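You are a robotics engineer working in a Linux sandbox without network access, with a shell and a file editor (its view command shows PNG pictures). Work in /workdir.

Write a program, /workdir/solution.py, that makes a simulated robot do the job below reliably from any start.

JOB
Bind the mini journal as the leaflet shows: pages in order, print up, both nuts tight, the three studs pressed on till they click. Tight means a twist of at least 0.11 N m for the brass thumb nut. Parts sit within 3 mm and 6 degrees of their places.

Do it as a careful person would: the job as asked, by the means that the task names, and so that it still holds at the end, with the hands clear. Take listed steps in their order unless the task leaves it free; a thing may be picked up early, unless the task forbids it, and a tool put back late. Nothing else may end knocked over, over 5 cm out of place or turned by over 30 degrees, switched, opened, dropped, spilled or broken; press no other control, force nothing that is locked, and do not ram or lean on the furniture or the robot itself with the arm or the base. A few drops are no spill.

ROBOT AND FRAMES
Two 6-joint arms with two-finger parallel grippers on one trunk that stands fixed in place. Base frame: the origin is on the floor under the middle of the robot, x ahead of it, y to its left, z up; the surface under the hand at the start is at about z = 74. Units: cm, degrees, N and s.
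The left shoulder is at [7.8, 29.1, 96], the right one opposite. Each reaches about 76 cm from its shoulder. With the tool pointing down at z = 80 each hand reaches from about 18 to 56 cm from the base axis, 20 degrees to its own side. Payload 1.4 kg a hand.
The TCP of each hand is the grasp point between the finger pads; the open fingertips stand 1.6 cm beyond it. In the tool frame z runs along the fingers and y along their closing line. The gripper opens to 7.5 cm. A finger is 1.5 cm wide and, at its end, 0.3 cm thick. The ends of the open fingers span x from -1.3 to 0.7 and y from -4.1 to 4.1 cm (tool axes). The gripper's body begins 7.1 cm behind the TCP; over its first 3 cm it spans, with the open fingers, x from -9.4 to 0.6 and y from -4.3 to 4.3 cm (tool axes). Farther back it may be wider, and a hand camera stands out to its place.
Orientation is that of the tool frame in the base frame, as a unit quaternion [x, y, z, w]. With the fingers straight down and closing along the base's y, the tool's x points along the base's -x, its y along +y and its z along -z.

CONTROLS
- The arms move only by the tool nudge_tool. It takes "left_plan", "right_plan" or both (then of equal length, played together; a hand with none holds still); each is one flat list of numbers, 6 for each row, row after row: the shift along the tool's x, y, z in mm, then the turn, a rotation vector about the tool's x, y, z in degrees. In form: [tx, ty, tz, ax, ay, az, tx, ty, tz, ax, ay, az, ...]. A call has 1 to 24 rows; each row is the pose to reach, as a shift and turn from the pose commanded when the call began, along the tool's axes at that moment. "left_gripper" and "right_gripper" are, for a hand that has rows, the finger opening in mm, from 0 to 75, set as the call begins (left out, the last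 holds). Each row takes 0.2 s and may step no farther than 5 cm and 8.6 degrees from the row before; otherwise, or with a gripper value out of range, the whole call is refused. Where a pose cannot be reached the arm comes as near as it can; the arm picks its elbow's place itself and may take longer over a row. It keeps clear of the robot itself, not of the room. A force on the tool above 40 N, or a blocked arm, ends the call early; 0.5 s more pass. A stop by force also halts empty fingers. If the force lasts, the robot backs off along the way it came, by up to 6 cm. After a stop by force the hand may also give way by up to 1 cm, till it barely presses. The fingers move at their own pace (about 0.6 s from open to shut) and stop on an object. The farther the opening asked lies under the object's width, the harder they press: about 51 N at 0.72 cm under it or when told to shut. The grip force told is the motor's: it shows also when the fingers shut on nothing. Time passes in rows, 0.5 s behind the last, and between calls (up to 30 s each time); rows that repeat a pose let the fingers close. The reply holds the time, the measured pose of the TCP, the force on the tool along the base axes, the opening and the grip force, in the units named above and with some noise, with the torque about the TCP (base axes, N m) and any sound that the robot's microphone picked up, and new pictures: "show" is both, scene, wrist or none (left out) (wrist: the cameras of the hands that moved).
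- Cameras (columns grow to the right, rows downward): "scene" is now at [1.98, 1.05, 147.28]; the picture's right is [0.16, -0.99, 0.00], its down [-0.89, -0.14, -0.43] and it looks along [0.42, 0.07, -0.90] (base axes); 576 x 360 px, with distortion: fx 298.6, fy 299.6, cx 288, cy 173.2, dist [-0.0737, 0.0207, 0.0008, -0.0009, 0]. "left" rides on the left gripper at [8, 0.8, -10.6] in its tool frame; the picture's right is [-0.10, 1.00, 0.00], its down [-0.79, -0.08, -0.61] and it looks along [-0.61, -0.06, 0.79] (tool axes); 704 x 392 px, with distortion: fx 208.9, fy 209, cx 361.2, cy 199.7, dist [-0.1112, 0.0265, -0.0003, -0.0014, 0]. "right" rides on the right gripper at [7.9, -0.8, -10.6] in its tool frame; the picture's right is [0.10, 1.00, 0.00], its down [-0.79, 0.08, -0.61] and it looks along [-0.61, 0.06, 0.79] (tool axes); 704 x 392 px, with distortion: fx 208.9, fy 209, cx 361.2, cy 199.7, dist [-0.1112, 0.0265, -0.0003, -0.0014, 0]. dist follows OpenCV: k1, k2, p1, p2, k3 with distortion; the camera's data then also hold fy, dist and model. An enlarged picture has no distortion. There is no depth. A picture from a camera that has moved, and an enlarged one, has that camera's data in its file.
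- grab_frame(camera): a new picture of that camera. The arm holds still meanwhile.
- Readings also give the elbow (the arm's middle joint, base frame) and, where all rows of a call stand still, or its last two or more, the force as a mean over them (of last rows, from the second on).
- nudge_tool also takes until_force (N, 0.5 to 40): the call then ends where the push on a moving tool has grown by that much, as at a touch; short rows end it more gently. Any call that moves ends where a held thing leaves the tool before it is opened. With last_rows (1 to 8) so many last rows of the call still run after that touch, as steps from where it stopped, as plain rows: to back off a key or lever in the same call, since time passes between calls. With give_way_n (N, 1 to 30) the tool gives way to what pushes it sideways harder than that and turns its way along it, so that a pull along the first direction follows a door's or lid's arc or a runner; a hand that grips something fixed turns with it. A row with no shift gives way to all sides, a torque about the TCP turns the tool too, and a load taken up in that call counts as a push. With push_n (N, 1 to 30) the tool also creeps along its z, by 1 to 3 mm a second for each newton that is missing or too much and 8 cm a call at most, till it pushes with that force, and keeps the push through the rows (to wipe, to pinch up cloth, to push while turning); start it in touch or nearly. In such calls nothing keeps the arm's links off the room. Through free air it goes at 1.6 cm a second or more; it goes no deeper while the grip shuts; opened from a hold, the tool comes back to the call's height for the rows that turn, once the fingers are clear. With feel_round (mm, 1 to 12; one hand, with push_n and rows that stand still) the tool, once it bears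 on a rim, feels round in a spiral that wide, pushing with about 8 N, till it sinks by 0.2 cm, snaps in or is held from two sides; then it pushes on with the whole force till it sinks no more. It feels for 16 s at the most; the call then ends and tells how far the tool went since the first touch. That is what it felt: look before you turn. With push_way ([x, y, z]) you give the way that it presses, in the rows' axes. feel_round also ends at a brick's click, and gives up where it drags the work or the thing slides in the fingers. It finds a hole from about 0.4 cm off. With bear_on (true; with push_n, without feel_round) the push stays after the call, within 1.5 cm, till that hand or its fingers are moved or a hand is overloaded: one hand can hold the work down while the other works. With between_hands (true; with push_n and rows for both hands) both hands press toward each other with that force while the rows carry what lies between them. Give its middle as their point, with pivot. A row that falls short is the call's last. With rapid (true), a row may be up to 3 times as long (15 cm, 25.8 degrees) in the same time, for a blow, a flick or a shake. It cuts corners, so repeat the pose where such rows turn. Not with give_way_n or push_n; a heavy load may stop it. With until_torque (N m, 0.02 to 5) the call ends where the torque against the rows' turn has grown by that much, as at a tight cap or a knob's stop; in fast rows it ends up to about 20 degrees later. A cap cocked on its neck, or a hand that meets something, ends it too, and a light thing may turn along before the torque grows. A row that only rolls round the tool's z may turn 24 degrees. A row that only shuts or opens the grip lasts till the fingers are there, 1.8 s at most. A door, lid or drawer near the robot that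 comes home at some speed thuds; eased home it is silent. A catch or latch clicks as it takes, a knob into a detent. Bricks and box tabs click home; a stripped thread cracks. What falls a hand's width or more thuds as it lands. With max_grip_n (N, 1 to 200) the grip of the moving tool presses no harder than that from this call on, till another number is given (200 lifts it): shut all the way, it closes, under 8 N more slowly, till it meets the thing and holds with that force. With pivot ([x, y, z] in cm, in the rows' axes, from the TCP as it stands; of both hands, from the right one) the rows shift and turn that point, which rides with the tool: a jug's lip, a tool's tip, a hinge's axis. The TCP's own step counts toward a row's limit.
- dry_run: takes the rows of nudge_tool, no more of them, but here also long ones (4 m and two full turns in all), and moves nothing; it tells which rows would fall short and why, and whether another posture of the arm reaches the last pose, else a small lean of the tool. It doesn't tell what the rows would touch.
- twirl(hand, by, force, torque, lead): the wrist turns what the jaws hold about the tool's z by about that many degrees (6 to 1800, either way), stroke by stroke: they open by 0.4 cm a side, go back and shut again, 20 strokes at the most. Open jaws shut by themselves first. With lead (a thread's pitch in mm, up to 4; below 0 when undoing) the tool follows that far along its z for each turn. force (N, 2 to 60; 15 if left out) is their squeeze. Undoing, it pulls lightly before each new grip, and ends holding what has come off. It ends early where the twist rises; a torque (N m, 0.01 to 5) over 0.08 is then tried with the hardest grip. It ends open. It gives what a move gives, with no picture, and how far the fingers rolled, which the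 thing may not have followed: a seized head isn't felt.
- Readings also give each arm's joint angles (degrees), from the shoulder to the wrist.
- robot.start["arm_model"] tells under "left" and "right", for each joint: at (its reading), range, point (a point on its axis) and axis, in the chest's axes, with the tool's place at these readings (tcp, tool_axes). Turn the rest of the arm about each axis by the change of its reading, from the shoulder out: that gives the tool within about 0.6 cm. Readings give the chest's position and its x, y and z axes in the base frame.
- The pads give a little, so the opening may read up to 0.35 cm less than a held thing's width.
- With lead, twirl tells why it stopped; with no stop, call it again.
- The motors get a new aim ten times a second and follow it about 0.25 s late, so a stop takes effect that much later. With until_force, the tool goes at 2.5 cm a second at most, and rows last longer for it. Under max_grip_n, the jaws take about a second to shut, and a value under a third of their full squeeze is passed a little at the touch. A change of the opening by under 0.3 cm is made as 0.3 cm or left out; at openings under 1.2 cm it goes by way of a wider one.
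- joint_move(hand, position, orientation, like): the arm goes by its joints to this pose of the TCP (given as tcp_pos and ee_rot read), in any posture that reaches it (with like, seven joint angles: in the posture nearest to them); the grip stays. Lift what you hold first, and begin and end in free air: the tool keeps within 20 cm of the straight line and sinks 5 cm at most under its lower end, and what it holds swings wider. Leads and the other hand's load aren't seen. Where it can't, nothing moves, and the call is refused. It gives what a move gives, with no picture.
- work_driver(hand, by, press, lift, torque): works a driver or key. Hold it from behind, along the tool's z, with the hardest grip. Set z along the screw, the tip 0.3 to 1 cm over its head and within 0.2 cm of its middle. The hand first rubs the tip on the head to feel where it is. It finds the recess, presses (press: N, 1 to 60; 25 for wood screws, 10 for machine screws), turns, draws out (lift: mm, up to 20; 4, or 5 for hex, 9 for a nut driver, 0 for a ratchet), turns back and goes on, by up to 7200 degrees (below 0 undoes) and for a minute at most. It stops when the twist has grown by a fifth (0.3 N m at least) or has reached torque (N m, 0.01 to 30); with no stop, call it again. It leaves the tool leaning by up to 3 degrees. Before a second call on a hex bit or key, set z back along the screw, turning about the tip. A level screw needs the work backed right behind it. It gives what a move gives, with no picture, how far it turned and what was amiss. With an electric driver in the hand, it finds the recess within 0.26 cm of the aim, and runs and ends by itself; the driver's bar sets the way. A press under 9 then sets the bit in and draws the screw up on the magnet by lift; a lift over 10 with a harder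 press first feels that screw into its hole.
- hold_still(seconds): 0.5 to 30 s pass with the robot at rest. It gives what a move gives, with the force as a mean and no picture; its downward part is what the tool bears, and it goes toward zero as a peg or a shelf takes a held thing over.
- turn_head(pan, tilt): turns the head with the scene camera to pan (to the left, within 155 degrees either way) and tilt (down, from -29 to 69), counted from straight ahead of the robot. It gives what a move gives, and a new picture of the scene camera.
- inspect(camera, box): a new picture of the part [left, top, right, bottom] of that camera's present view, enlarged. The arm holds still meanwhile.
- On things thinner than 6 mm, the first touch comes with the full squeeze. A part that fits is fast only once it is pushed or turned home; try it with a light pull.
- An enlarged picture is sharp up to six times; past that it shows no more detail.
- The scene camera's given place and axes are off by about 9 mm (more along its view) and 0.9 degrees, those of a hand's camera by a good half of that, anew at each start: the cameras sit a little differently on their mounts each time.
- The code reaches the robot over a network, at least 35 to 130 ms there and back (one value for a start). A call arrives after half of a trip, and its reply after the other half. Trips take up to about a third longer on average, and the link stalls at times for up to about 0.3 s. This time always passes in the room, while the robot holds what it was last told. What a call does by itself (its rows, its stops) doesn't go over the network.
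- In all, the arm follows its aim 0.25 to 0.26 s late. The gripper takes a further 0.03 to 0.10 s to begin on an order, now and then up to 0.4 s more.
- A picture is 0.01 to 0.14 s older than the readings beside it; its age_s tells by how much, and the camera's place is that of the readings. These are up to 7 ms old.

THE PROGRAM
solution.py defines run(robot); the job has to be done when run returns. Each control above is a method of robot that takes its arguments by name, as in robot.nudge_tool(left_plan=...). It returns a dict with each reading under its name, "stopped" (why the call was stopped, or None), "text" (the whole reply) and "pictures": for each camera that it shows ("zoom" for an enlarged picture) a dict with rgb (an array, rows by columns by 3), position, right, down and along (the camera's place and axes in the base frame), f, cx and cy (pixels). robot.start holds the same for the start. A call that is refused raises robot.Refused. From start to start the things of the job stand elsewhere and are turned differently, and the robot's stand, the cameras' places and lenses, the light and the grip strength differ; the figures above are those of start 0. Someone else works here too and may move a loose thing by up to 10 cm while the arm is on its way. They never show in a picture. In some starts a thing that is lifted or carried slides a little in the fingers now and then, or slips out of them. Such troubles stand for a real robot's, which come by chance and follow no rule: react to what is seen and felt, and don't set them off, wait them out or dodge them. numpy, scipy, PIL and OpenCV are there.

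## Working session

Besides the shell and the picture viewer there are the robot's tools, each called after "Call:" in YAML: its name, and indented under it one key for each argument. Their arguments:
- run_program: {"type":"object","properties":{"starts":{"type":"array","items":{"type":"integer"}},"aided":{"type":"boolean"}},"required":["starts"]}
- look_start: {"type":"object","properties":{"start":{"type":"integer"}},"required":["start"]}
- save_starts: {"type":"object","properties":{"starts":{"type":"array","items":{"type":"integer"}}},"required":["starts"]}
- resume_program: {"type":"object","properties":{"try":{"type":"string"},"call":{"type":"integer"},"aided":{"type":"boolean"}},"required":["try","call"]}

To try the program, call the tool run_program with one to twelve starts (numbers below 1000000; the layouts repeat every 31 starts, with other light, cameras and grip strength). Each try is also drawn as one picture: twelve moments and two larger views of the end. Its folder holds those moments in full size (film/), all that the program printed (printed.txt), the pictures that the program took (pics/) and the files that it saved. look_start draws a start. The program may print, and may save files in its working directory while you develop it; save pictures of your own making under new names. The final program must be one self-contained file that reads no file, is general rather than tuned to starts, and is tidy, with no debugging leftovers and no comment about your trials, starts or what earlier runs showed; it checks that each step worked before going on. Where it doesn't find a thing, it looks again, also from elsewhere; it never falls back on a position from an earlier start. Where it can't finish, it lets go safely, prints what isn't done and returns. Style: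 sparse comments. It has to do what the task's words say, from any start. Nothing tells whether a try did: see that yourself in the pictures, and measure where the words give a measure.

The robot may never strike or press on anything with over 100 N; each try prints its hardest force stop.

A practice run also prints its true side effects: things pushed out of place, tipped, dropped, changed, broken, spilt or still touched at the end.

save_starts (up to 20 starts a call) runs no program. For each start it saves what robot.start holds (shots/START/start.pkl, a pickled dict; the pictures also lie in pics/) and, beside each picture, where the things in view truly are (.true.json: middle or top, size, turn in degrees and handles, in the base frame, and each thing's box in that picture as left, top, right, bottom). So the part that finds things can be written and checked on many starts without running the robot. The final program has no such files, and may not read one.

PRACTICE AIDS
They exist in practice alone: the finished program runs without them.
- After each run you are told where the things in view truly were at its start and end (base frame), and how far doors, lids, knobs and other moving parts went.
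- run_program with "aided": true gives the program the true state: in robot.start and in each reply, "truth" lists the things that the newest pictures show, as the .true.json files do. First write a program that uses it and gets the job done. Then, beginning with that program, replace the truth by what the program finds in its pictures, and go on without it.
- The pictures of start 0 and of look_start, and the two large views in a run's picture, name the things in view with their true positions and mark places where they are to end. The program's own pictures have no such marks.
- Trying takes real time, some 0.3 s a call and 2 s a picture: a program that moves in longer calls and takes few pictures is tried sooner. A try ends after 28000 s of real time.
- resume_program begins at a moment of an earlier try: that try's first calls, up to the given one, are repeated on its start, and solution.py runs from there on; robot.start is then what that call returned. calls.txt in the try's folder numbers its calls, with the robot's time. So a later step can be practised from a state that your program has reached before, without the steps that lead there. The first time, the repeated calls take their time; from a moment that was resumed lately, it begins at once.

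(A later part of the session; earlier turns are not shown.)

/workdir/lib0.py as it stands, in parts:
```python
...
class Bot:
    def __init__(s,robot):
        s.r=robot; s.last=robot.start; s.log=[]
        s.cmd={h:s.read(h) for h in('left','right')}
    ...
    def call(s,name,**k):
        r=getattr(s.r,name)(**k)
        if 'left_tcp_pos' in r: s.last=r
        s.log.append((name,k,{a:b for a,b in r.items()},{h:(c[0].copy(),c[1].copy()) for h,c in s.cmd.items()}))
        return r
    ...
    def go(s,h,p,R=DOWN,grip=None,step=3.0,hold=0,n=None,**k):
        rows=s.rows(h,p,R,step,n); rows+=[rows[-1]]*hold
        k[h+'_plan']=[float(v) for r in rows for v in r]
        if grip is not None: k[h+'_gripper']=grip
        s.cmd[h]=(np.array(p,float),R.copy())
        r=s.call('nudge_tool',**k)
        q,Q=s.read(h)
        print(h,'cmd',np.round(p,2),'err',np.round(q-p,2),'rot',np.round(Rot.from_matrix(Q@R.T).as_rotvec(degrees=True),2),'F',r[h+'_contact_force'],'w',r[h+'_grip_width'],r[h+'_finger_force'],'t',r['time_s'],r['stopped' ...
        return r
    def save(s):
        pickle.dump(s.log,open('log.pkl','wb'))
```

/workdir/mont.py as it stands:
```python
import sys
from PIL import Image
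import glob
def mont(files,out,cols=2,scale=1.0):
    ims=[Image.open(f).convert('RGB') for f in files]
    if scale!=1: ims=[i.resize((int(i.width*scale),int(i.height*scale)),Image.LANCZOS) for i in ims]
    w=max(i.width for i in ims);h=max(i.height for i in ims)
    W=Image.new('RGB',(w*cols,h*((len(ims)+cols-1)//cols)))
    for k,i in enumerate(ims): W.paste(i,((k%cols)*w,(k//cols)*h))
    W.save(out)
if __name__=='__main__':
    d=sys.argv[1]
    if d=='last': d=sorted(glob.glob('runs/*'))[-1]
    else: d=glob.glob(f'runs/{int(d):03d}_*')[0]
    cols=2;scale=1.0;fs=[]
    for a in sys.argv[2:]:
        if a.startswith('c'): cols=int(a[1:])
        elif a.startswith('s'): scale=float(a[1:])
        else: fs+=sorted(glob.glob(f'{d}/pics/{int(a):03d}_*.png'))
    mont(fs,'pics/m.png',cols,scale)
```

View /workdir/pics/m.png

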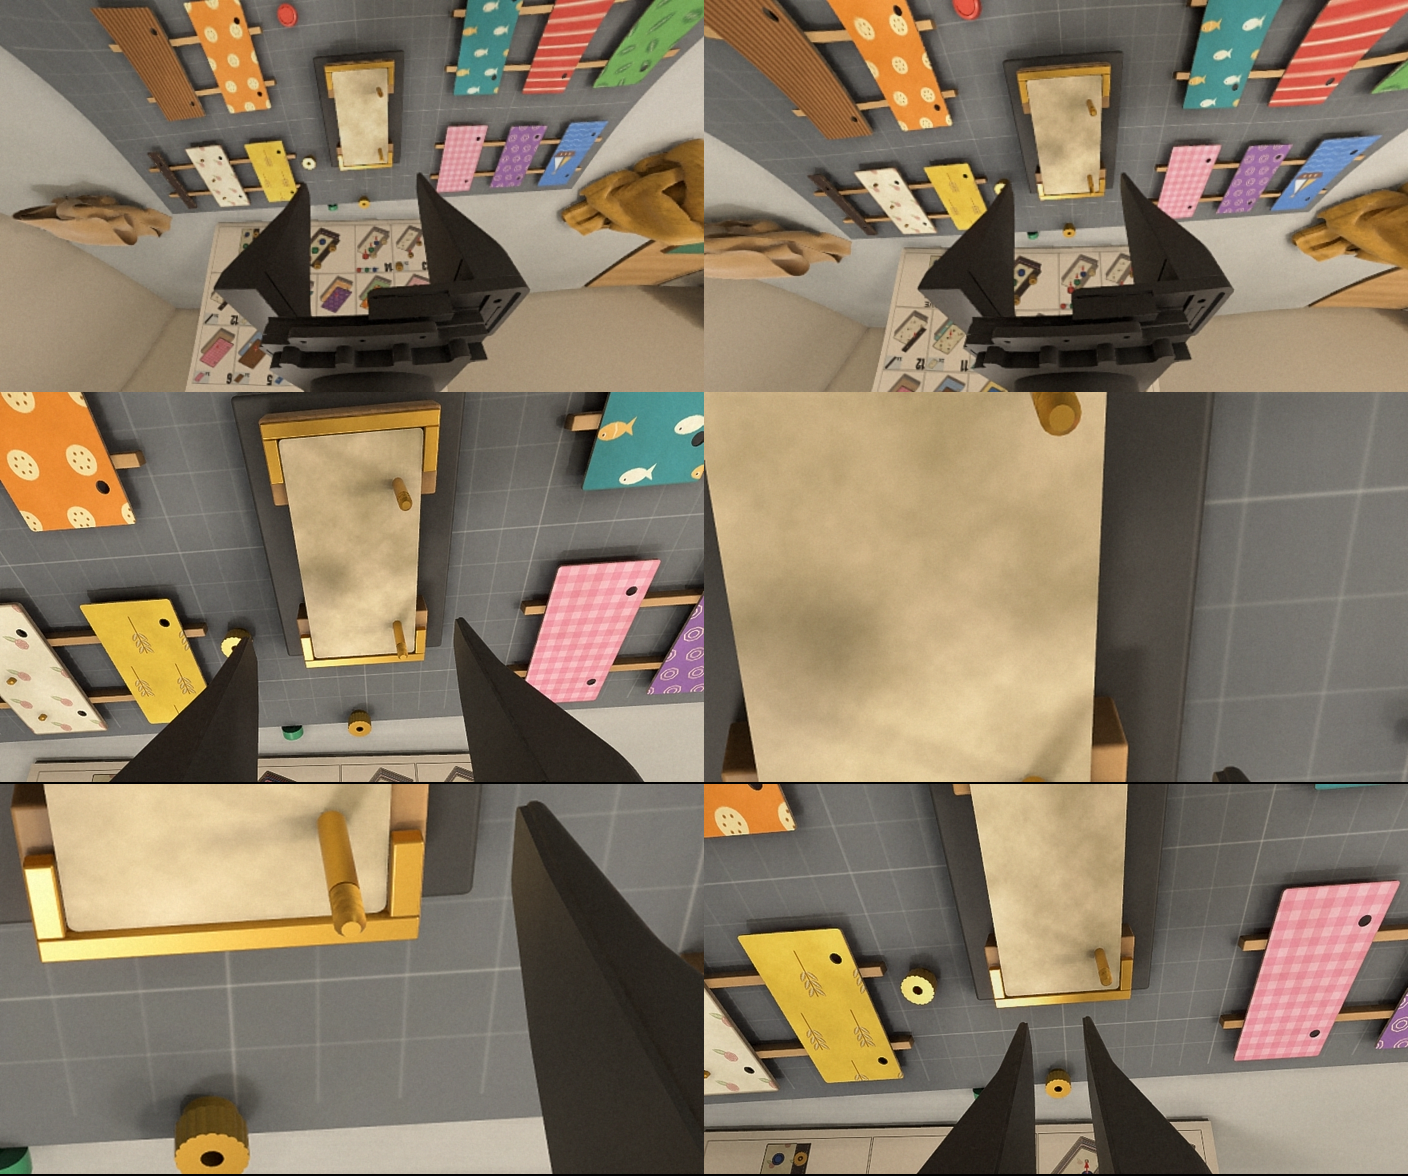

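```bash
cd /workdir; cat > kin.py <<'E'
import numpy as np, pickle
from scipy.spatial.transform import Rotation as Rot
DOWN=np.array([[-1.,0,0],[0,1,0],[0,0,-1]])
def rv(v): return Rot.from_rotvec(np.radians(v)).as_matrix()
def ori(pitch=0,yaw=0,roll=0):
    return rv([0,0,yaw])@rv([roll,0,0])@rv([0,-pitch,0])@DOWN
class Arm:
    def __init__(s,start,h):
        m=start['arm_model'][h]; k=[0,1,3,4,5,6]
        s.at=np.array(m['at'])[k]; s.rng=np.array(m['range'])[k]
        c=np.array(start['chest position']); 
        s.pt=np.array(m['point'])[k]+c; s.ax=np.array(m['axis'])[k]; s.ax/=np.linalg.norm(s.ax,axis=1)[:,None]
        s.tcp=np.array(m['tcp'])+c; s.R=Rot.from_matrix(np.array(m['tool_axes']).T).as_matrix()
    def fk(s,q):
        R=np.eye(3);t=np.zeros(3);A=[];P=[]
        for i in range(6):
            A.append(R@s.ax[i]);P.append(R@s.pt[i]+t)
            a=np.radians(q[i]-s.at[i]);x,y,z=s.ax[i];K=np.array([[0,-z,y],[z,0,-x],[-y,x,0]])
            Q=np.eye(3)+np.sin(a)*K+(1-np.cos(a))*K@K
            t=R@(s.pt[i]-Q@s.pt[i])+t;R=R@Q
        p=R@s.tcp+t
        A=np.array(A);P=np.array(P)
        return p,R@s.R,np.vstack([np.cross(A,p-P).T,A.T]),P
    def ik(s,p,R,q=None,margin=0):
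        if q is None:
            az=np.degrees(np.arctan2(p[1]-s.pt[0][1],p[0]-s.pt[0][0]))*s.ax[0][2]
            q=np.array([az,45,60,70,90,0.])
        lo=s.rng[:,0]+margin;hi=s.rng[:,1]-margin
        for it in range(60):
            pp,RR,J,_=s.fk(q)
            e=np.r_[p-pp,20*Rot.from_matrix(R@RR.T).as_rotvec()];J[3:]*=20
            if np.linalg.norm(e)<0.01:break
            d=np.degrees(np.linalg.solve(J.T@J+0.5*np.eye(6),J.T@e))
            d*=min(1,25/np.abs(d).max())
            q=np.clip(q+d,lo,hi)
        return q,np.linalg.norm(e)
if __name__=='__main__':
    st=pickle.load(open('shots/1/start.pkl','rb'))
    A={h:Arm(st,h) for h in('left','right')}
    print(A['right'].ik(np.array([51.09,-8.8,85]),Rot.from_quat([-0.003,0.999,0.015,0.039]).as_matrix()))
    parts=dict(red=(-7.5,23),yel=(7.5,-14),blu=(7.5,32),bro=(-7.5,-23),pin=(7.5,14),gre=(-7.5,32),ora=(-7.5,-14),pur=(7.5,23),tea=(-7.5,14),cov=(7.5,-23),strip=(7.5,-31.5),JIG=(0,0))
    os_=[(37.5,8.5),(42.5,8.5),(37.5,-6.5),(37.5,3.5),(47.5,-1.5),(47.5,13.5),(52.5,8.5),(47.5,3.5),(47.5,-6.5),(42.5,13.5),(47.5,8.5),(42.5,-1.5),(42.5,-6.5),(37.5,-1.5)]
    print(' '*18+' '.join(f'{k:>5s}' for k in parts))
    for o in os_:
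        for h in A:
            row=[]
            for k,d in parts.items():
                best='-'
                for th in range(0,61,5):
                    if all(A[h].ik(np.array([o[0]+d[0],o[1]+d[1],z]),ori(th),margin=3)[1]<0.05 for z in ((84,79) if k=='JIG' else (80,76.5))):
                        best=th;break
                row.append(best)
            print(f'{str(o):13s}{h:5s}',' '.join(f'{str(x):>5s}' for x in row))
E
time python3 kin.py
```

```text
(array([23.27297658, 71.95524838, 20.15551202, 83.08267542, 90.1708178 ,
       22.9188522 ]), np.float64(0.009693049789800914))
                    red   yel   blu   bro   pin   gre   ora   pur   tea   cov strip   JIG
(37.5, 8.5)  left      0    10     0     0     0     0     0     0     0    35     -     0
(37.5, 8.5)  right     -     0     -     0     -     -     0     -    40     0     0     5
(42.5, 8.5)  left      0    25     0    15     0     0     0     0     0    45     -     0
(42.5, 8.5)  right     -     5     -     0     -     -     0     -    50     0     0    15
(37.5, -6.5) left      0    55     0     -     0     0    30     0     0     -     -     0
(37.5, -6.5) right    10     0     -     0    15     -     0    40     0     0     0     0
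(37.5, 3.5)  left      0    25     0    25     0     0     0     0     0    55     -     0
(37.5, 3.5)  right     -     0     -     0    45     -     0     -    15     0     0     0
(47.5, -1.5) left      0    60     5     -    10     0    30     5     0     -     -    15
(47.5, -1.5) right    55    10     -     0    50     -     0     -    20     5     5    10
(47.5, 13.5) left      0    25    10    10     5     0     0     5     0    45     -     0
(47.5, 13.5) right     -    25     -     0     -     -     0     -     -    15     5    40
(52.5, 8.5)  left      0    45    20    35    15     0    10    15     0     -     -    10
(52.5, 8.5)  right     -    30     -     0     -     -     0     -     -    20    15    35
(47.5, 3.5)  left      0    45     5    45     5     0    10     5     0     -     -     5
(47.5, 3.5)  right     -    10     -     0     -     -     0     -    35     5     5    15
(47.5, -6.5) left      0     -     5     -    15     0    50     5     0     -     -    20
(47.5, -6.5) right    30     5     -     0    40     -     0     -     5     5     5     0
(42.5, 13.5) left      0    15     0     0     0     0     0     0     0    30    55     0
(42.5, 13.5) right     -    15     -     0     -     -     0     -     -     0     0    30
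(47.5, 8.5)  left      0    35     5    25     5     0     0     5     0    55     -     0
(47.5, 8.5)  right     -    15     -     0     -     -     0     -    60    10     5    25
(42.5, -1.5) left      0    50     0     -     0     0    15     0     0     -     -     0
(42.5, -1.5) right    45     0     -     0    40     -     0     -     5     0     0     0
(42.5, -6.5) left      0     -     0     -     5     0    40     0     0     -     -    10
(42.5, -6.5) right    20     0     -     0    30     -     0    50     0     0     0     0
(37.5, -1.5) left      0    40     0    60     0     0     5     0     0     -     -     0
(37.5, -1.5) right    35     0     -     0    30     -     0    60     0     0     0     0
real	0m27.038s
user	0m26.067s
sys	0m0.159s
```

```bash
cd /workdir; python3 mont.py 6 11 13 14 18
```

```text
(no output)
```

View /workdir/pics/m.png

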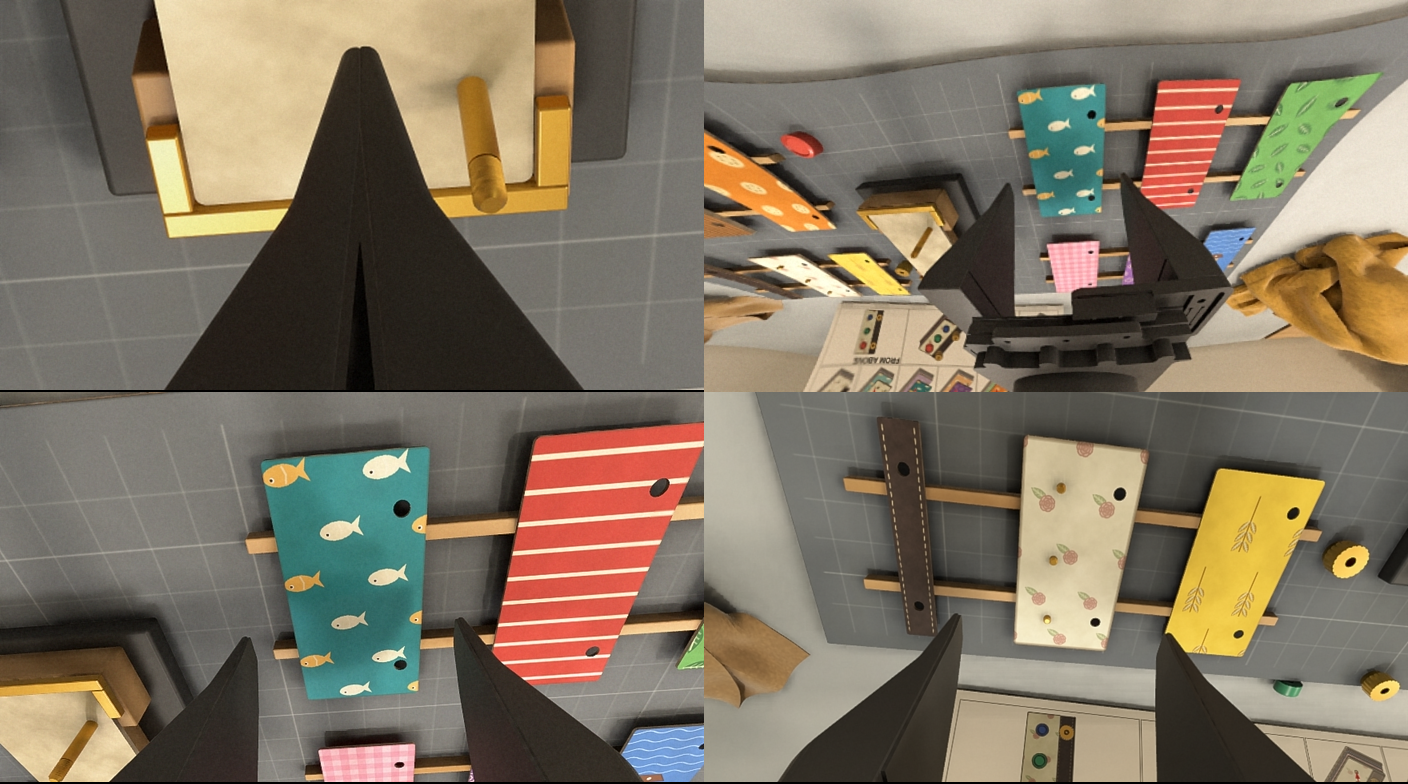

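```bash
cd /workdir; cat > vis0.py <<'E'
import numpy as np, cv2, pickle, json
from scipy.spatial.transform import Rotation as Rot
from scipy.optimize import least_squares
from PIL import Image
class Cam:
    def __init__(s,p,off=np.zeros(3)):
        s.rgb=p['rgb']; s.f=p['f']; s.fy=p.get('fy',p['f']); s.cx=p['cx']; s.cy=p['cy']
        s.d=np.array(p.get('dist',np.zeros(5)),float)
        s.R=Rot.from_matrix(np.array([p['right'],p['down'],p['along']]).T).as_matrix(); s.p=np.array(p['position'])-off
        s.R0=s.R.copy(); s.p0=s.p.copy()
    def proj(s,X,R=None,p=None):
        R=s.R if R is None else R; p=s.p if p is None else p
        c=(np.asarray(X,float)-p)@R; z=np.maximum(c[...,2],1e-3); x=c[...,0]/z;y=c[...,1]/z
        r=x*x+y*y;k1,k2,p1,p2,_=s.d;g=1+k1*r+k2*r*r
        return np.stack([s.f*(x*g+2*p1*x*y+p2*(r+2*x*x))+s.cx,s.fy*(y*g+p1*(r+2*y*y)+2*p2*x*y)+s.cy],-1)
    def ray(s,uv):
        uv=np.asarray(uv,float);xd=(uv[...,0]-s.cx)/s.f;yd=(uv[...,1]-s.cy)/s.fy;x=xd.copy();y=yd.copy();k1,k2,p1,p2,_=s.d
        for i in range(20):
            r=x*x+y*y;g=1+k1*r+k2*r*r
            x,y=(xd-2*p1*x*y-p2*(r+2*x*x))/g,(yd-p1*(r+2*y*y)-2*p2*x*y)/g
        return np.stack([x,y,np.ones_like(x)],-1)@s.R.T
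    def at(s,uv,z):
        d=s.ray(uv); return s.p+d*((z-s.p[2])/d[...,2])[...,None]
    def top(s,z,x0,x1,y0,y1,k):
        X,Y=np.meshgrid(np.arange(x1,x0,-1/k),np.arange(y1,y0,-1/k),indexing='ij')
        uv=s.proj(np.stack([X,Y,np.full_like(X,z)],-1)).astype(np.float32)
        return cv2.remap(s.rgb,uv[...,0],uv[...,1],cv2.INTER_CUBIC)
    def pnp(s,X,uv):
        f=lambda v:(s.proj(X,Rot.from_rotvec(v[:3]).as_matrix()@s.R,s.p+v[3:])-uv).ravel()
        r=least_squares(f,np.zeros(6)); s.R=Rot.from_rotvec(r.x[:3]).as_matrix()@s.R; s.p=s.p+r.x[3:]
        return r.fun
def load(f,off=np.zeros(3)):
    p=json.load(open(f+'.json')); p['rgb']=np.array(Image.open(f+'.png').convert('RGB')); return Cam(p,off)
E
cat > t1.py <<'E'
from vis0 import *
o=np.array([42.5,8.5,0])
c=load('runs/006_start1/pics/002_left',o)
X=np.array([[-2,-11.2,75.9],[-2.1,-16.8,75.9],[-2.2,-20.2,76],[-2.2,-25.7,76],[-2,11.2,75.9],[-2,16.8,75.9],[-2,20.2,75.9],[-2,25.8,75.9],[2,11.2,75.9],[2,16.8,75.9],[13,11.2,75.9],[13,16.8,75.9],[2.3,-11.2,75.9],[2.3,-16.6,75.9],[13.1,-25.9,76],[13.1,-20.1,76]])
uv=np.array([[270,108],[229,112],[204,117],[163,121],[453,95],[498,94],[523,93],[567,91],[448,125],[488,125],[438,192],[470,190],[284,140],[243,143],[223,207],[250,205]],float)
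print(c.pnp(X,uv).round(1)); print(c.p-c.p0,Rot.from_matrix(c.R@c.R0.T).as_rotvec(degrees=True))
im=c.top(74.9,-16,18,-30,30,22)
Image.fromarray(im).save('pics/m.png')
E
python3 t1.py
```

```text
[ 0.6  0.4 -0.7  1.  -0.6 -1.2  3.2  0.   1.5 -0.6  0.4 -0.8  1.  -0.4
 -1.5  0.4  0.9  1.1  1.3 -0.5 -1.6 -0.6 -0.7 -0.7 -3.1  0.5  0.5  1.5
 -2.8 -0.3  0.6 -0.4]
[-0.73743052 -0.67062928 -0.77373138] [ 0.7648513  -2.38698002  1.40480044]
```

View /workdir/pics/m.png

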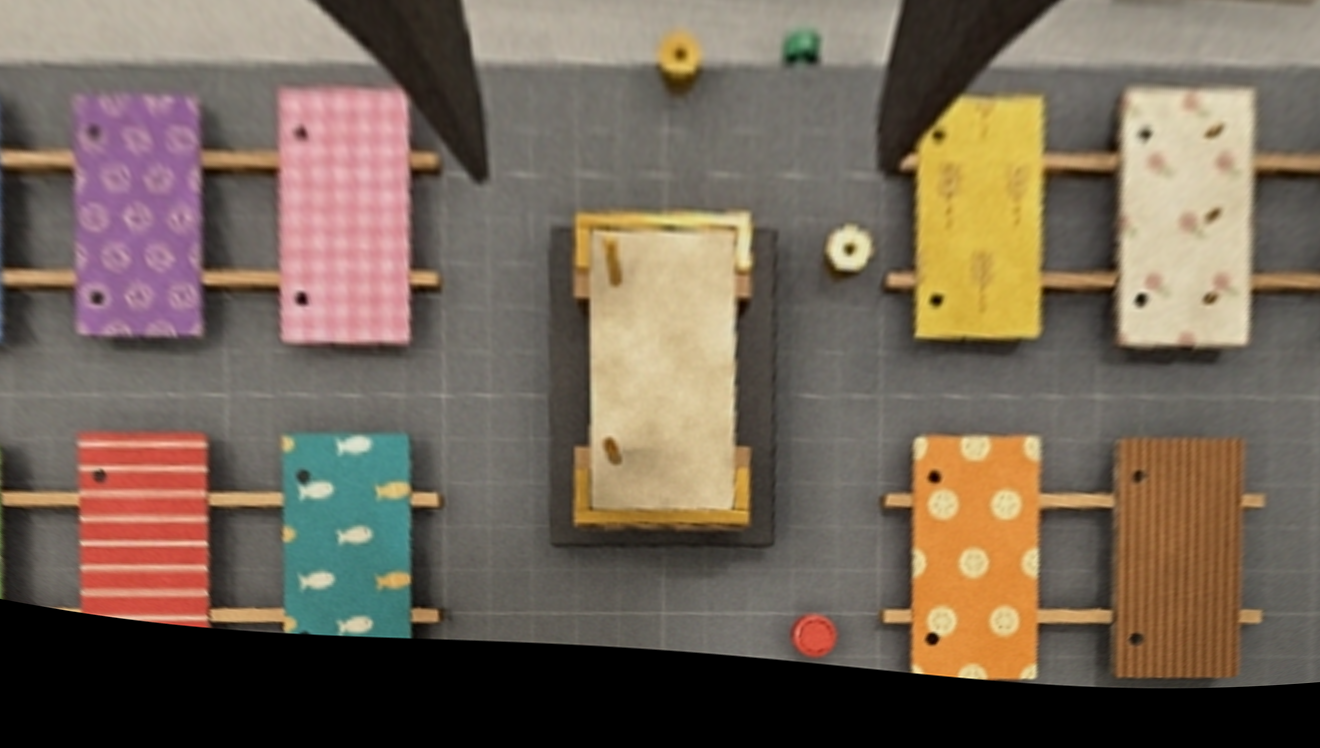

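```bash
cd /workdir; cat > grid.py <<'E'
from vis0 import *
from scipy.ndimage import gaussian_filter1d
MAT=74.9
def segs():
    P=[];D=[]
    for x in np.arange(-14,14.1,2):
        for y in np.arange(-35,36,2): P.append([x,y,MAT]);D.append([0,1,0])
    for y in np.arange(-36,36.1,2):
        for x in np.arange(-13,14,2): P.append([x,y,MAT]);D.append([1,0,0])
    P=np.array(P,float);D=np.array(D,float)
    return P,D,np.cross(D,[0,0,1.])
SP,SD,SN=segs()
def sample(c,img,X):
    uv=c.proj(X).astype(np.float32); sh=uv.shape[:-1]; uv=uv.reshape(sh[0],-1,2)
    return cv2.remap(img,uv[...,0],uv[...,1],cv2.INTER_LINEAR,borderValue=0).reshape(sh+img.shape[2:])
def ridges(c,span):
    H,W=c.rgb.shape[:2]
    cc=(SP-c.p)@c.R
    uv=c.proj(SP)
    ok=(cc[:,2]>3)&(np.hypot(cc[:,0],cc[:,1])<1.7*cc[:,2])&(uv[:,0]>3)&(uv[:,0]<W-4)&(uv[:,1]>3)&(uv[:,1]<H-4)
    P,D,N,uv=SP[ok],SD[ok],SN[ok],uv[ok]
    d=c.proj(P+0.1*D)-uv; d/=np.linalg.norm(d,axis=1)[:,None]
    n=np.c_[d[:,1],-d[:,0]]; k=((c.proj(P+0.1*N)-uv)*n).sum(1)*10
    n*=np.sign(k)[:,None];k=np.abs(k)
    g=k>5;P,D,N,uv,n,k=P[g],D[g],N[g],uv[g],n[g],k[g]
    sig=np.maximum(0.9/k,0.035)
    t=np.linspace(-1,1,41)[None]*(span+2.5*sig)[:,None]
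    a=np.linspace(-.85,.85,18)
    X=P[:,None,None]+t[:,:,None,None]*N[:,None,None]+a[None,None,:,None]*D[:,None,None]
    v=sample(c,c.rgb.astype(np.float32),X)
    L=np.log(v.mean(-1)+3)
    chroma=np.log((v.mean(2)+3)); chroma=chroma-chroma.mean(-1,keepdims=True)
    flat=(L.max((1,2))-L.min((1,2)))<0.6
    ref=np.median(chroma[flat].mean(1),0); lev=np.median(L[flat].mean((1,2)))
    good=flat&(np.abs(chroma-ref).max((1,2))<0.07)&(np.abs(L.mean((1,2))-lev)<0.45)
    pr=L.mean(2)
    u=(t[:,:,None]-t[:,None,:])/sig[:,None,None]
    G=np.exp(-u*u/2);K=(1-u*u)*G;K-=G*(K.sum(2)/G.sum(2))[...,None];K/=G.sum(2)[...,None]
    r=(K*pr[:,None,:]).sum(2); r[np.abs(t)>span]=-1
    i=r.argmax(1);j=np.arange(len(i));i=np.clip(i,1,39)
    a,b,cc=r[j,i-1],r[j,i],r[j,i+1]
    good&=(a>-1)&(cc>-1)&(b>0.006)
    off=t[j,i]+0.5*(a-cc)/np.minimum(a-2*b+cc,-1e-9)*(t[:,1]-t[:,0])
    Q=P+off[:,None]*N
    return P[good],c.proj(Q)[good],n[good],b[good],k[good]
def fix(c,spans=(0.8,0.5,0.25,0.15),verbose=False):
    for span in spans:
        P,uv,n,b,k=ridges(c,span)
        w=np.sqrt(np.minimum(b,0.04)/0.04)
        sc=np.maximum(0.4,0.012*k)
        f=lambda v:w*((c.proj(P,Rot.from_rotvec(v[:3]).as_matrix()@c.R,c.p+v[3:])-uv)*n).sum(1)/sc
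        r=least_squares(f,np.zeros(6),loss='cauchy',f_scale=max(0.5,span*3),x_scale=[.05]*3+[1]*3)
        c.R=Rot.from_rotvec(r.x[:3]).as_matrix()@c.R; c.p=c.p+r.x[3:]
        if verbose: print(span,len(P),np.median(np.abs(r.fun)).round(2),(np.abs(r.fun)<1).mean().round(2),(c.p-c.p0).round(3),Rot.from_matrix(c.R@c.R0.T).as_rotvec(degrees=True).round(2))
    c.q=(len(P),(np.abs(r.fun)<1).mean()); c.used=uv[np.abs(r.fun)<1]
    return c
def corr(c): return (c.p-c.p0,c.R@c.R0.T)
def apply(c,k): c.p=c.p0+k[0]; c.R=k[1]@c.R0; return c
if __name__=='__main__':
    o=np.array([42.5,8.5,0])
    k=(np.array([-.74,-.67,-.77]),Rot.from_rotvec([.76,-2.39,1.4],degrees=True).as_matrix())
    for f in ['002_left','003_left','004_zoom','008_left','009_zoom','010_left','012_left','013_left','014_zoom']:
        c=apply(load('runs/006_start1/pics/'+f,o),k); print(f)
        fix(c,verbose=True); k=corr(c)
E
python3 grid.py
```

```text
002_left
0.8 201 0.2 0.97 [-0.366 -0.493 -0.366] [ 0.65 -1.37  1.48]
0.5 238 0.26 0.96 [-0.35  -0.498 -0.376] [ 0.64 -1.34  1.48]
0.25 252 0.24 0.96 [-0.351 -0.491 -0.371] [ 0.63 -1.34  1.48]
0.15 256 0.23 0.98 [-0.333 -0.489 -0.361] [ 0.63 -1.3   1.48]
003_left
0.8 158 0.23 0.92 [-0.288 -0.483 -0.293] [ 0.76 -1.13  1.49]
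0.5 181 0.24 0.96 [-0.274 -0.502 -0.287] [ 0.78 -1.09  1.49]
0.25 202 0.26 0.95 [-0.273 -0.506 -0.29 ] [ 0.78 -1.09  1.49]
0.15 205 0.25 0.97 [-0.262 -0.516 -0.281] [ 0.8  -1.06  1.5 ]
004_zoom
0.8 73 0.12 0.99 [-0.3   -0.521 -0.364] [ 0.66 -1.24  1.47]
0.5 95 0.1 1.0 [-0.3   -0.519 -0.367] [ 0.65 -1.24  1.48]
0.25 105 0.11 1.0 [-0.296 -0.521 -0.366] [ 0.66 -1.23  1.48]
0.15 111 0.11 1.0 [-0.295 -0.521 -0.367] [ 0.65 -1.23  1.48]
008_left
0.8 136 0.2 0.95 [-0.237 -0.516 -0.438] [ 0.62 -1.33  1.48]
0.5 153 0.21 0.98 [-0.259 -0.56  -0.447] [ 0.68 -1.39  1.49]
0.25 171 0.24 0.98 [-0.254 -0.564 -0.449] [ 0.68 -1.38  1.49]
0.15 173 0.21 0.99 [-0.249 -0.569 -0.446] [ 0.69 -1.37  1.49]
009_zoom
0.8 71 0.12 1.0 [-0.268 -0.529 -0.414] [ 0.65 -1.29  1.46]
0.5 89 0.13 1.0 [-0.27  -0.527 -0.42 ] [ 0.64 -1.31  1.46]
0.25 95 0.13 1.0 [-0.275 -0.526 -0.422] [ 0.64 -1.32  1.46]
0.15 103 0.14 1.0 [-0.276 -0.532 -0.424] [ 0.66 -1.33  1.46]
010_left
0.8 144 0.18 0.99 [-0.091 -0.248 -0.458] [ 0.95 -0.79  1.74]
0.5 178 0.22 0.98 [-0.112 -0.269 -0.469] [ 0.99 -0.85  1.75]
0.25 206 0.23 0.97 [-0.099 -0.261 -0.464] [ 0.97 -0.81  1.75]
0.15 209 0.21 0.98 [-0.1   -0.262 -0.46 ] [ 0.98 -0.81  1.75]
012_left
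0.8 114 0.2 0.96 [-0.163 -0.433 -0.335] [ 0.89 -1.11  1.55]
0.5 137 0.19 0.96 [-0.155 -0.406 -0.339] [ 0.83 -1.11  1.5 ]
0.25 148 0.19 0.99 [-0.147 -0.401 -0.336] [ 0.83 -1.09  1.5 ]
0.15 151 0.18 0.99 [-0.15  -0.4   -0.336] [ 0.83 -1.1   1.5 ]
013_left
0.8 76 0.15 0.95 [-0.134 -0.426 -0.249] [ 0.76 -1.06  1.47]
0.5 108 0.17 0.94 [-0.146 -0.429 -0.254] [ 0.76 -1.1   1.47]
0.25 120 0.17 0.94 [-0.142 -0.428 -0.252] [ 0.76 -1.09  1.47]
0.15 127 0.16 0.98 [-0.143 -0.43  -0.25 ] [ 0.77 -1.09  1.47]
014_zoom
0.8 38 0.11 1.0 [-0.147 -0.474 -0.304] [ 0.8  -1.13  1.48]
0.5 49 0.12 1.0 [-0.15  -0.482 -0.305] [ 0.81 -1.14  1.49]
0.25 53 0.12 1.0 [-0.15  -0.484 -0.305] [ 0.82 -1.14  1.49]
0.15 57 0.1 1.0 [-0.15  -0.481 -0.306] [ 0.81 -1.14  1.49]
```

```bash
cd /workdir
sed -e 's/^        print(h,/        if s.v: print(h,/' -e 's/s.log=\[\]/s.log=[]; s.v=False/' -i lib0.py
cat lib0.py > solution.py; cat >> solution.py <<'E'
def rv(v): return Rot.from_rotvec(np.radians(v)).as_matrix()
def ori(pitch=0,yaw=0,roll=0):
    return rv([0,0,yaw])@rv([roll,0,0])@rv([0,-pitch,0])@DOWN
def run(robot):
    b=Bot(robot)
    o=np.array([42.5,8.5,0])
    b.go('right',[30,-28,99])
    b.go('left',o+[0,0,86])
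    p=o+[0,0,86]
    Z=[211,30,511,197]
    for ax in range(3):
        for sg in (1,-1,-1,1):
            for k in range(6):
                p=p.copy(); p[ax]+=sg*(0.15 if ax<2 else 0.3)
                b.go('left',p)
                if k%2: b.call('inspect',camera='left',box=Z)
    for g in (75,56,18,0):
        b.go('left',o+[0,-3,88],grip=g,hold=3)
        b.call('inspect',camera='left',box=[291,150,431,228])
    b.go('left',[38,12,92],ori(0,-90),grip=75)
    b.go('right',[38,-8,90],grip=75)
    b.go('right',[38,-8,83],show='both')
    b.go('left',[38,12,84],ori(25,-90),show='wrist')
    b.call('inspect',camera='left',box=[200,100,520,280])
    b.go('right',[38,-8,83],grip=0,hold=3)
    b.call('inspect',camera='left',box=[200,100,520,280])
    b.go('right',[38,-8,86],ori(40),grip=56,show='both')
    b.call('grab_frame',camera='left')
    b.save()
E
```

```text
(no output)
```

Call:
run_program:
  starts: [1]

```text
start 1: the program ran to its end; ended at 80 s after 127 calls; force stops 0; side effects: none; picture: runs/007_start1/film.png
truly, at the start (base frame, cm): red page middle [35.0, 31.5, 75.8], turned -90.0 degrees; yellow page middle [50.0, -5.4, 75.8], turned -90.0 degrees; blue page middle [50.0, 40.5, 75.8], turned -90.0 degrees; brown page middle [35.0, -14.5, 75.8], turned -90.0 degrees; pink page middle [50.0, 22.5, 75.8], turned -90.0 degrees; green page middle [35.0, 40.6, 75.8], turned -90.0 degrees; orange page middle [35.0, -5.5, 75.8], turned -90.0 degrees; purple page middle [50.0, 31.6, 75.8], turned -90.0 degrees; teal page middle [35.0, 22.5, 75.8], turned -90.0 degrees; rose-printed cover middle [50.0, -14.5, 76.0], turned -90.0 degrees; dark spine strip middle [50.0, -23.0, 75.8], turned -90.0 degrees; red cover stud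 middle [31.5, 1.6, 75.3], turned -139.0 degrees; blue cover stud middle [26.6, -17.6, 74.4], turned 2.0 degrees; brass thumb nut middle [48.4, 0.4, 75.6], turned 74.0 degrees; brass thumb nut middle [56.7, 7.8, 75.6], turned 33.0 degrees; journal back board middle [42.5, 8.5, 79.5], turned -90.0 degrees
truly, at the end (base frame, cm): red page middle [35.0, 31.5, 75.8], turned -90.0 degrees; yellow page middle [50.0, -5.4, 75.8], turned -90.0 degrees; blue page middle [50.0, 40.5, 75.8], turned -90.0 degrees; brown page middle [35.0, -14.5, 75.8], turned -90.0 degrees; pink page middle [50.0, 22.5, 75.8], turned -90.0 degrees; green page middle [35.0, 40.6, 75.8], turned -90.0 degrees; orange page middle [35.0, -5.5, 75.8], turned -90.0 degrees; purple page middle [50.0, 31.6, 75.8], turned -90.0 degrees; teal page middle [35.0, 22.5, 75.8], turned -90.0 degrees; rose-printed cover middle [50.0, -14.5, 76.0], turned -90.0 degrees; dark spine strip middle [50.0, -23.0, 75.8], turned -90.0 degrees; red cover stud middle [31.5, 1.6, 75.3], turned -139.0 degrees; green cover stud middle [58.0, 2.3, 74.8], turned -87.0 degrees; blue cover stud middle [26.6, -17.6, 74.4], turned 2.0 degrees; brass thumb nut middle [48.4, 0.4, 75.6], turned 74.0 degrees; brass thumb nut middle [56.7, 7.8, 75.6], turned 33.0 degrees
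```

```bash
cd /workdir; d=$(ls -d runs/* | tail -1); ls $d/pics | grep -v json | tail -14
```

```text
117_zoom.png
121_zoom.png
123_zoom.png
125_zoom.png
127_zoom.png
130_zoom.png
134_right.png
134_scene.png
135_left.png
136_zoom.png
138_zoom.png
139_right.png
139_scene.png
140_left.png
```

```bash
cd /workdir; python3 mont.py 7 121 123 125 136 138 140 139
```

```text
(no output)
```

View /workdir/pics/m.png

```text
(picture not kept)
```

```bash
cd /workdir; cat > t2.py <<'E'
from grid import *
from kin import *
np.set_printoptions(linewidth=200,suppress=True,precision=2)
st=pickle.load(open('shots/1/start.pkl','rb')); A=Arm(st,'left')
L=pickle.load(open('runs/007_start1/log.pkl','rb'))
o=np.array([42.5,8.5,0])
k=(np.array([-.3,-.52,-.37]),Rot.from_rotvec([.65,-1.23,1.48],degrees=True).as_matrix())
for name,kw,r,cmd in L[1:110]:
    if name=='nudge_tool':
        p=np.array(r['left_tcp_pos']);R=Rot.from_quat(r['left_ee_rot']).as_matrix()
        qc,_=A.ik(*cmd['left']); q,_=A.ik(p,R,qc)
        s=f"{cmd['left'][0]-o} e{p-cmd['left'][0]} dq{q-qc} F{r['left_contact_force']}"
    else:
        c=apply(Cam(r['pictures']['zoom'],o),k); fix(c,(0.6,.25,.15)); k=corr(c)
        t=c.p+k[1]@(p-o-c.p0)
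        print(s,'true-read',t-(p-o),Rot.from_matrix(k[1]).as_rotvec(degrees=True))
E
python3 t2.py
```

```text
[ 0.3  0.  86. ] e[-0.18 -0.05  0.28] dq[ 0.19 -0.87  0.85 -0.28  0.16  0.42] F[-3.1, 1.6, -0.3] true-read [-0.08 -0.21 -0.22] [ 0.64 -1.34  1.45]
[ 0.6  0.  86. ] e[-0.05 -0.19  0.25] dq[ 0.29 -0.8   0.74 -0.6   0.21  0.52] F[-1.9, 1.0, 0.8] true-read [-0.07 -0.21 -0.21] [ 0.64 -1.38  1.44]
[ 0.9  0.  86. ] e[-0.06 -0.16  0.34] dq[ 0.23 -0.97  0.85 -0.59  0.11  0.46] F[-1.8, 0.9, -0.3] true-read [-0.07 -0.21 -0.23] [ 0.61 -1.36  1.44]
[ 0.6  0.  86. ] e[-0.01 -0.04  0.15] dq[ 0.12 -0.36  0.24 -0.13  0.26  0.35] F[1.1, -1.0, 1.0] true-read [-0.04 -0.19 -0.21] [ 0.63 -1.32  1.45]
[ 0.3  0.  86. ] e[ 0.    0.09 -0.21] dq[-0.05  0.37 -0.14  0.13  0.2   0.18] F[3.0, -1.5, 0.3] true-read [-0.02 -0.2  -0.25] [ 0.69 -1.32  1.45]
[ 0.  0. 86.] e[-0.14  0.12 -0.56] dq[0.02 0.77 0.04 0.06 0.19 0.02] F[2.8, -2.4, -0.4] true-read [ 0.02 -0.02 -0.33] [ 0.75 -1.26  1.59]
[-0.3  0.  86. ] e[-0.07  0.24 -0.6 ] dq[-0.18  0.92 -0.11  0.16  0.13 -0.18] F[1.6, -0.9, 0.3] true-read [ 0.02 -0.02 -0.29] [ 0.75 -1.26  1.62]
[-0.6  0.  86. ] e[-0.08  0.36 -0.61] dq[-0.3   0.76  0.21  0.    0.13 -0.3 ] F[2.3, -1.6, -0.1] true-read [ 0.03  0.01 -0.29] [ 0.75 -1.29  1.65]
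[-0.9  0.  86. ] e[-0.01  0.31 -0.57] dq[-0.27  0.85 -0.04  0.07  0.18 -0.27] F[2.4, -0.9, -1.1] true-read [ 0.05  0.02 -0.3 ] [ 0.74 -1.28  1.65]
[-0.6  0.  86. ] e[-0.28  0.34 -0.57] dq[-0.16  0.31  0.91 -0.24  0.13 -0.16] F[-1.4, 0.1, -0.1] true-read [ 0.04 -0.03 -0.28] [ 0.69 -1.33  1.61]
[-0.3  0.  86. ] e[ 0.    0.14 -0.08] dq[-0.09 -0.32  0.71 -0.53  0.21  0.03] F[-1.0, 0.3, -0.2] true-read [ 0.02 -0.12 -0.23] [ 0.65 -1.4   1.56]
[ 0.  0. 86.] e[ 0.04 -0.03  0.27] dq[ 0.08 -0.76  0.61 -0.51  0.22  0.19] F[-2.6, 2.0, 0.2] true-read [-0.   -0.11 -0.23] [ 0.62 -1.4   1.53]
[ 0.   0.3 86. ] e[ 0.15 -0.19  0.31] dq[ 0.16 -0.51  0.05 -0.36  0.17  0.39] F[0.8, -0.7, -0.4] true-read [-0.07 -0.18 -0.23] [ 0.65 -1.3   1.45]
[ 0.   0.6 86. ] e[ 0.06 -0.22  0.15] dq[ 0.27 -0.15 -0.16 -0.1   0.21  0.49] F[0.0, 0.3, -0.6] true-read [-0.07 -0.2  -0.23] [ 0.67 -1.33  1.44]
[ 0.   0.9 86. ] e[-0.01 -0.12 -0.06] dq[ 0.19  0.22 -0.25  0.11  0.2   0.42] F[1.3, -1.2, 0.3] true-read [-0.05 -0.18 -0.24] [ 0.7  -1.25  1.42]
[ 0.   0.6 86. ] e[-0.04  0.12 -0.09] dq[-0.06 -0.1   0.39 -0.18  0.2   0.17] F[0.1, -0.4, -0.4] true-read [-0.01 -0.12 -0.23] [ 0.69 -1.27  1.49]
[ 0.   0.3 86. ] e[-0.12  0.27 -0.07] dq[-0.16 -0.46  0.98 -0.41  0.2  -0.16] F[-1.7, 0.3, 0.0] true-read [ 0.04 -0.   -0.23] [ 0.67 -1.31  1.64]
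[ 0.  0. 86.] e[0.05 0.37 0.09] dq[-0.36 -0.85  1.22 -0.77  0.21 -0.36] F[-1.1, 1.3, 0.2] true-read [ 0.07  0.03 -0.24] [ 0.62 -1.36  1.68]
[ 0.  -0.3 86. ] e[0.07 0.29 0.33] dq[-0.3  -1.17  1.19 -0.74  0.12 -0.42] F[-2.0, 1.0, -1.0] true-read [ 0.06  0.03 -0.23] [ 0.63 -1.39  1.69]
[ 0.  -0.6 86. ] e[0.15 0.28 0.25] dq[-0.34 -0.94  0.97 -0.75  0.13 -0.45] F[-3.3, 2.2, -1.8] true-read [ 0.05  0.04 -0.15] [ 0.61 -1.4   1.7 ]
[ 0.  -0.9 86. ] e[0.18 0.26 0.33] dq[-0.33 -0.88  0.7  -0.52  0.13 -0.45] F[-2.2, 1.4, -0.5] true-read [ 0.07  0.   -0.21] [ 0.6  -1.39  1.7 ]
[ 0.  -0.6 86. ] e[0.22 0.   0.34] dq[-0.07 -0.44 -0.11 -0.16  0.13 -0.19] F[-0.4, 1.4, -0.3] true-read [ 0.03 -0.05 -0.23] [ 0.62 -1.37  1.65]
[ 0.  -0.3 86. ] e[ 0.09 -0.03  0.17] dq[ 0.05 -0.31  0.07 -0.17  0.22  0.16] F[1.5, -0.7, 0.2] true-read [-0.06 -0.16 -0.23] [ 0.67 -1.33  1.45]
[ 0.  0. 86.] e[-0.07 -0.12 -0.02] dq[ 0.23  0.09 -0.11  0.13  0.2   0.45] F[0.9, -0.8, 0.3] true-read [-0.09 -0.18 -0.26] [ 0.7  -1.31  1.43]
[ 0.   0.  86.6] e[-0.14 -0.11 -0.58] dq[ 0.23  0.55  0.42 -0.5   0.14  0.46] F[0.3, -0.6, -0.2] true-read [-0.06 -0.22 -0.28] [ 0.66 -1.37  1.42]
[ 0.   0.  87.2] e[-0.32  0.05 -0.93] dq[ 0.16  0.63  1.16 -0.82  0.13  0.39] F[-0.1, 0.2, -1.2] true-read [-0.05 -0.2  -0.3 ] [ 0.64 -1.38  1.42]
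[ 0.   0.  87.8] e[-0.31  0.05 -0.98] dq[ 0.17  0.81  0.98 -0.66  0.18  0.4 ] F[0.0, -0.4, -1.1] true-read [-0.05 -0.21 -0.31] [ 0.66 -1.39  1.4 ]
[ 0.   0.  87.2] e[-0.16 -0.02 -0.45] dq[ 0.16  0.49  0.24 -0.11  0.19  0.39] F[2.1, -1.8, 1.3] true-read [-0.08 -0.21 -0.26] [ 0.71 -1.24  1.42]
[ 0.   0.  86.6] e[-0.12 -0.03 -0.23] dq[ 0.13  0.36 -0.04  0.15  0.14  0.36] F[3.2, -1.0, 1.0] true-read [-0.09 -0.18 -0.2 ] [ 0.73 -1.28  1.43]
[ 0.  0. 86.] e[-0.21 -0.01 -0.18] dq[0.16 0.1  0.29 0.07 0.14 0.39] F[1.3, -1.3, 0.4] true-read [-0.06 -0.17 -0.24] [ 0.69 -1.3   1.44]
[ 0.   0.  85.4] e[-0.04 -0.07  0.12] dq[ 0.14 -0.15 -0.04  0.13  0.15  0.36] F[0.7, -1.5, 0.5] true-read [-0.09 -0.17 -0.25] [ 0.68 -1.29  1.44]
[ 0.   0.  84.8] e[ 0.   -0.04  0.31] dq[ 0.08 -0.49  0.09  0.09  0.16  0.31] F[-1.2, 0.7, 0.5] true-read [-0.09 -0.19 -0.22] [ 0.67 -1.32  1.44]
[ 0.   0.  84.2] e[ 0.05 -0.17  0.57] dq[ 0.19 -0.83  0.04  0.08  0.12  0.3 ] F[-1.3, 0.4, 1.3] true-read [-0.05 -0.15 -0.18] [ 0.67 -1.26  1.47]
[ 0.   0.  84.8] e[-0.08 -0.04  0.03] dq[ 0.13 -0.52  0.8  -0.58  0.16  0.36] F[-2.1, 1.0, 0.7] true-read [-0.03 -0.19 -0.26] [ 0.62 -1.39  1.46]
[ 0.   0.  85.4] e[-0.11 -0.04 -0.22] dq[ 0.14 -0.18  0.8  -0.67  0.15  0.37] F[-1.1, 0.7, 0.9] true-read [-0.02 -0.19 -0.25] [ 0.64 -1.39  1.47]
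[ 0.  0. 86.] e[-0.16  0.03 -0.46] dq[ 0.07  0.12  0.88 -0.69  0.1   0.3 ] F[-0.7, -0.1, -0.6] true-read [-0.05 -0.19 -0.29] [ 0.65 -1.38  1.43]
```

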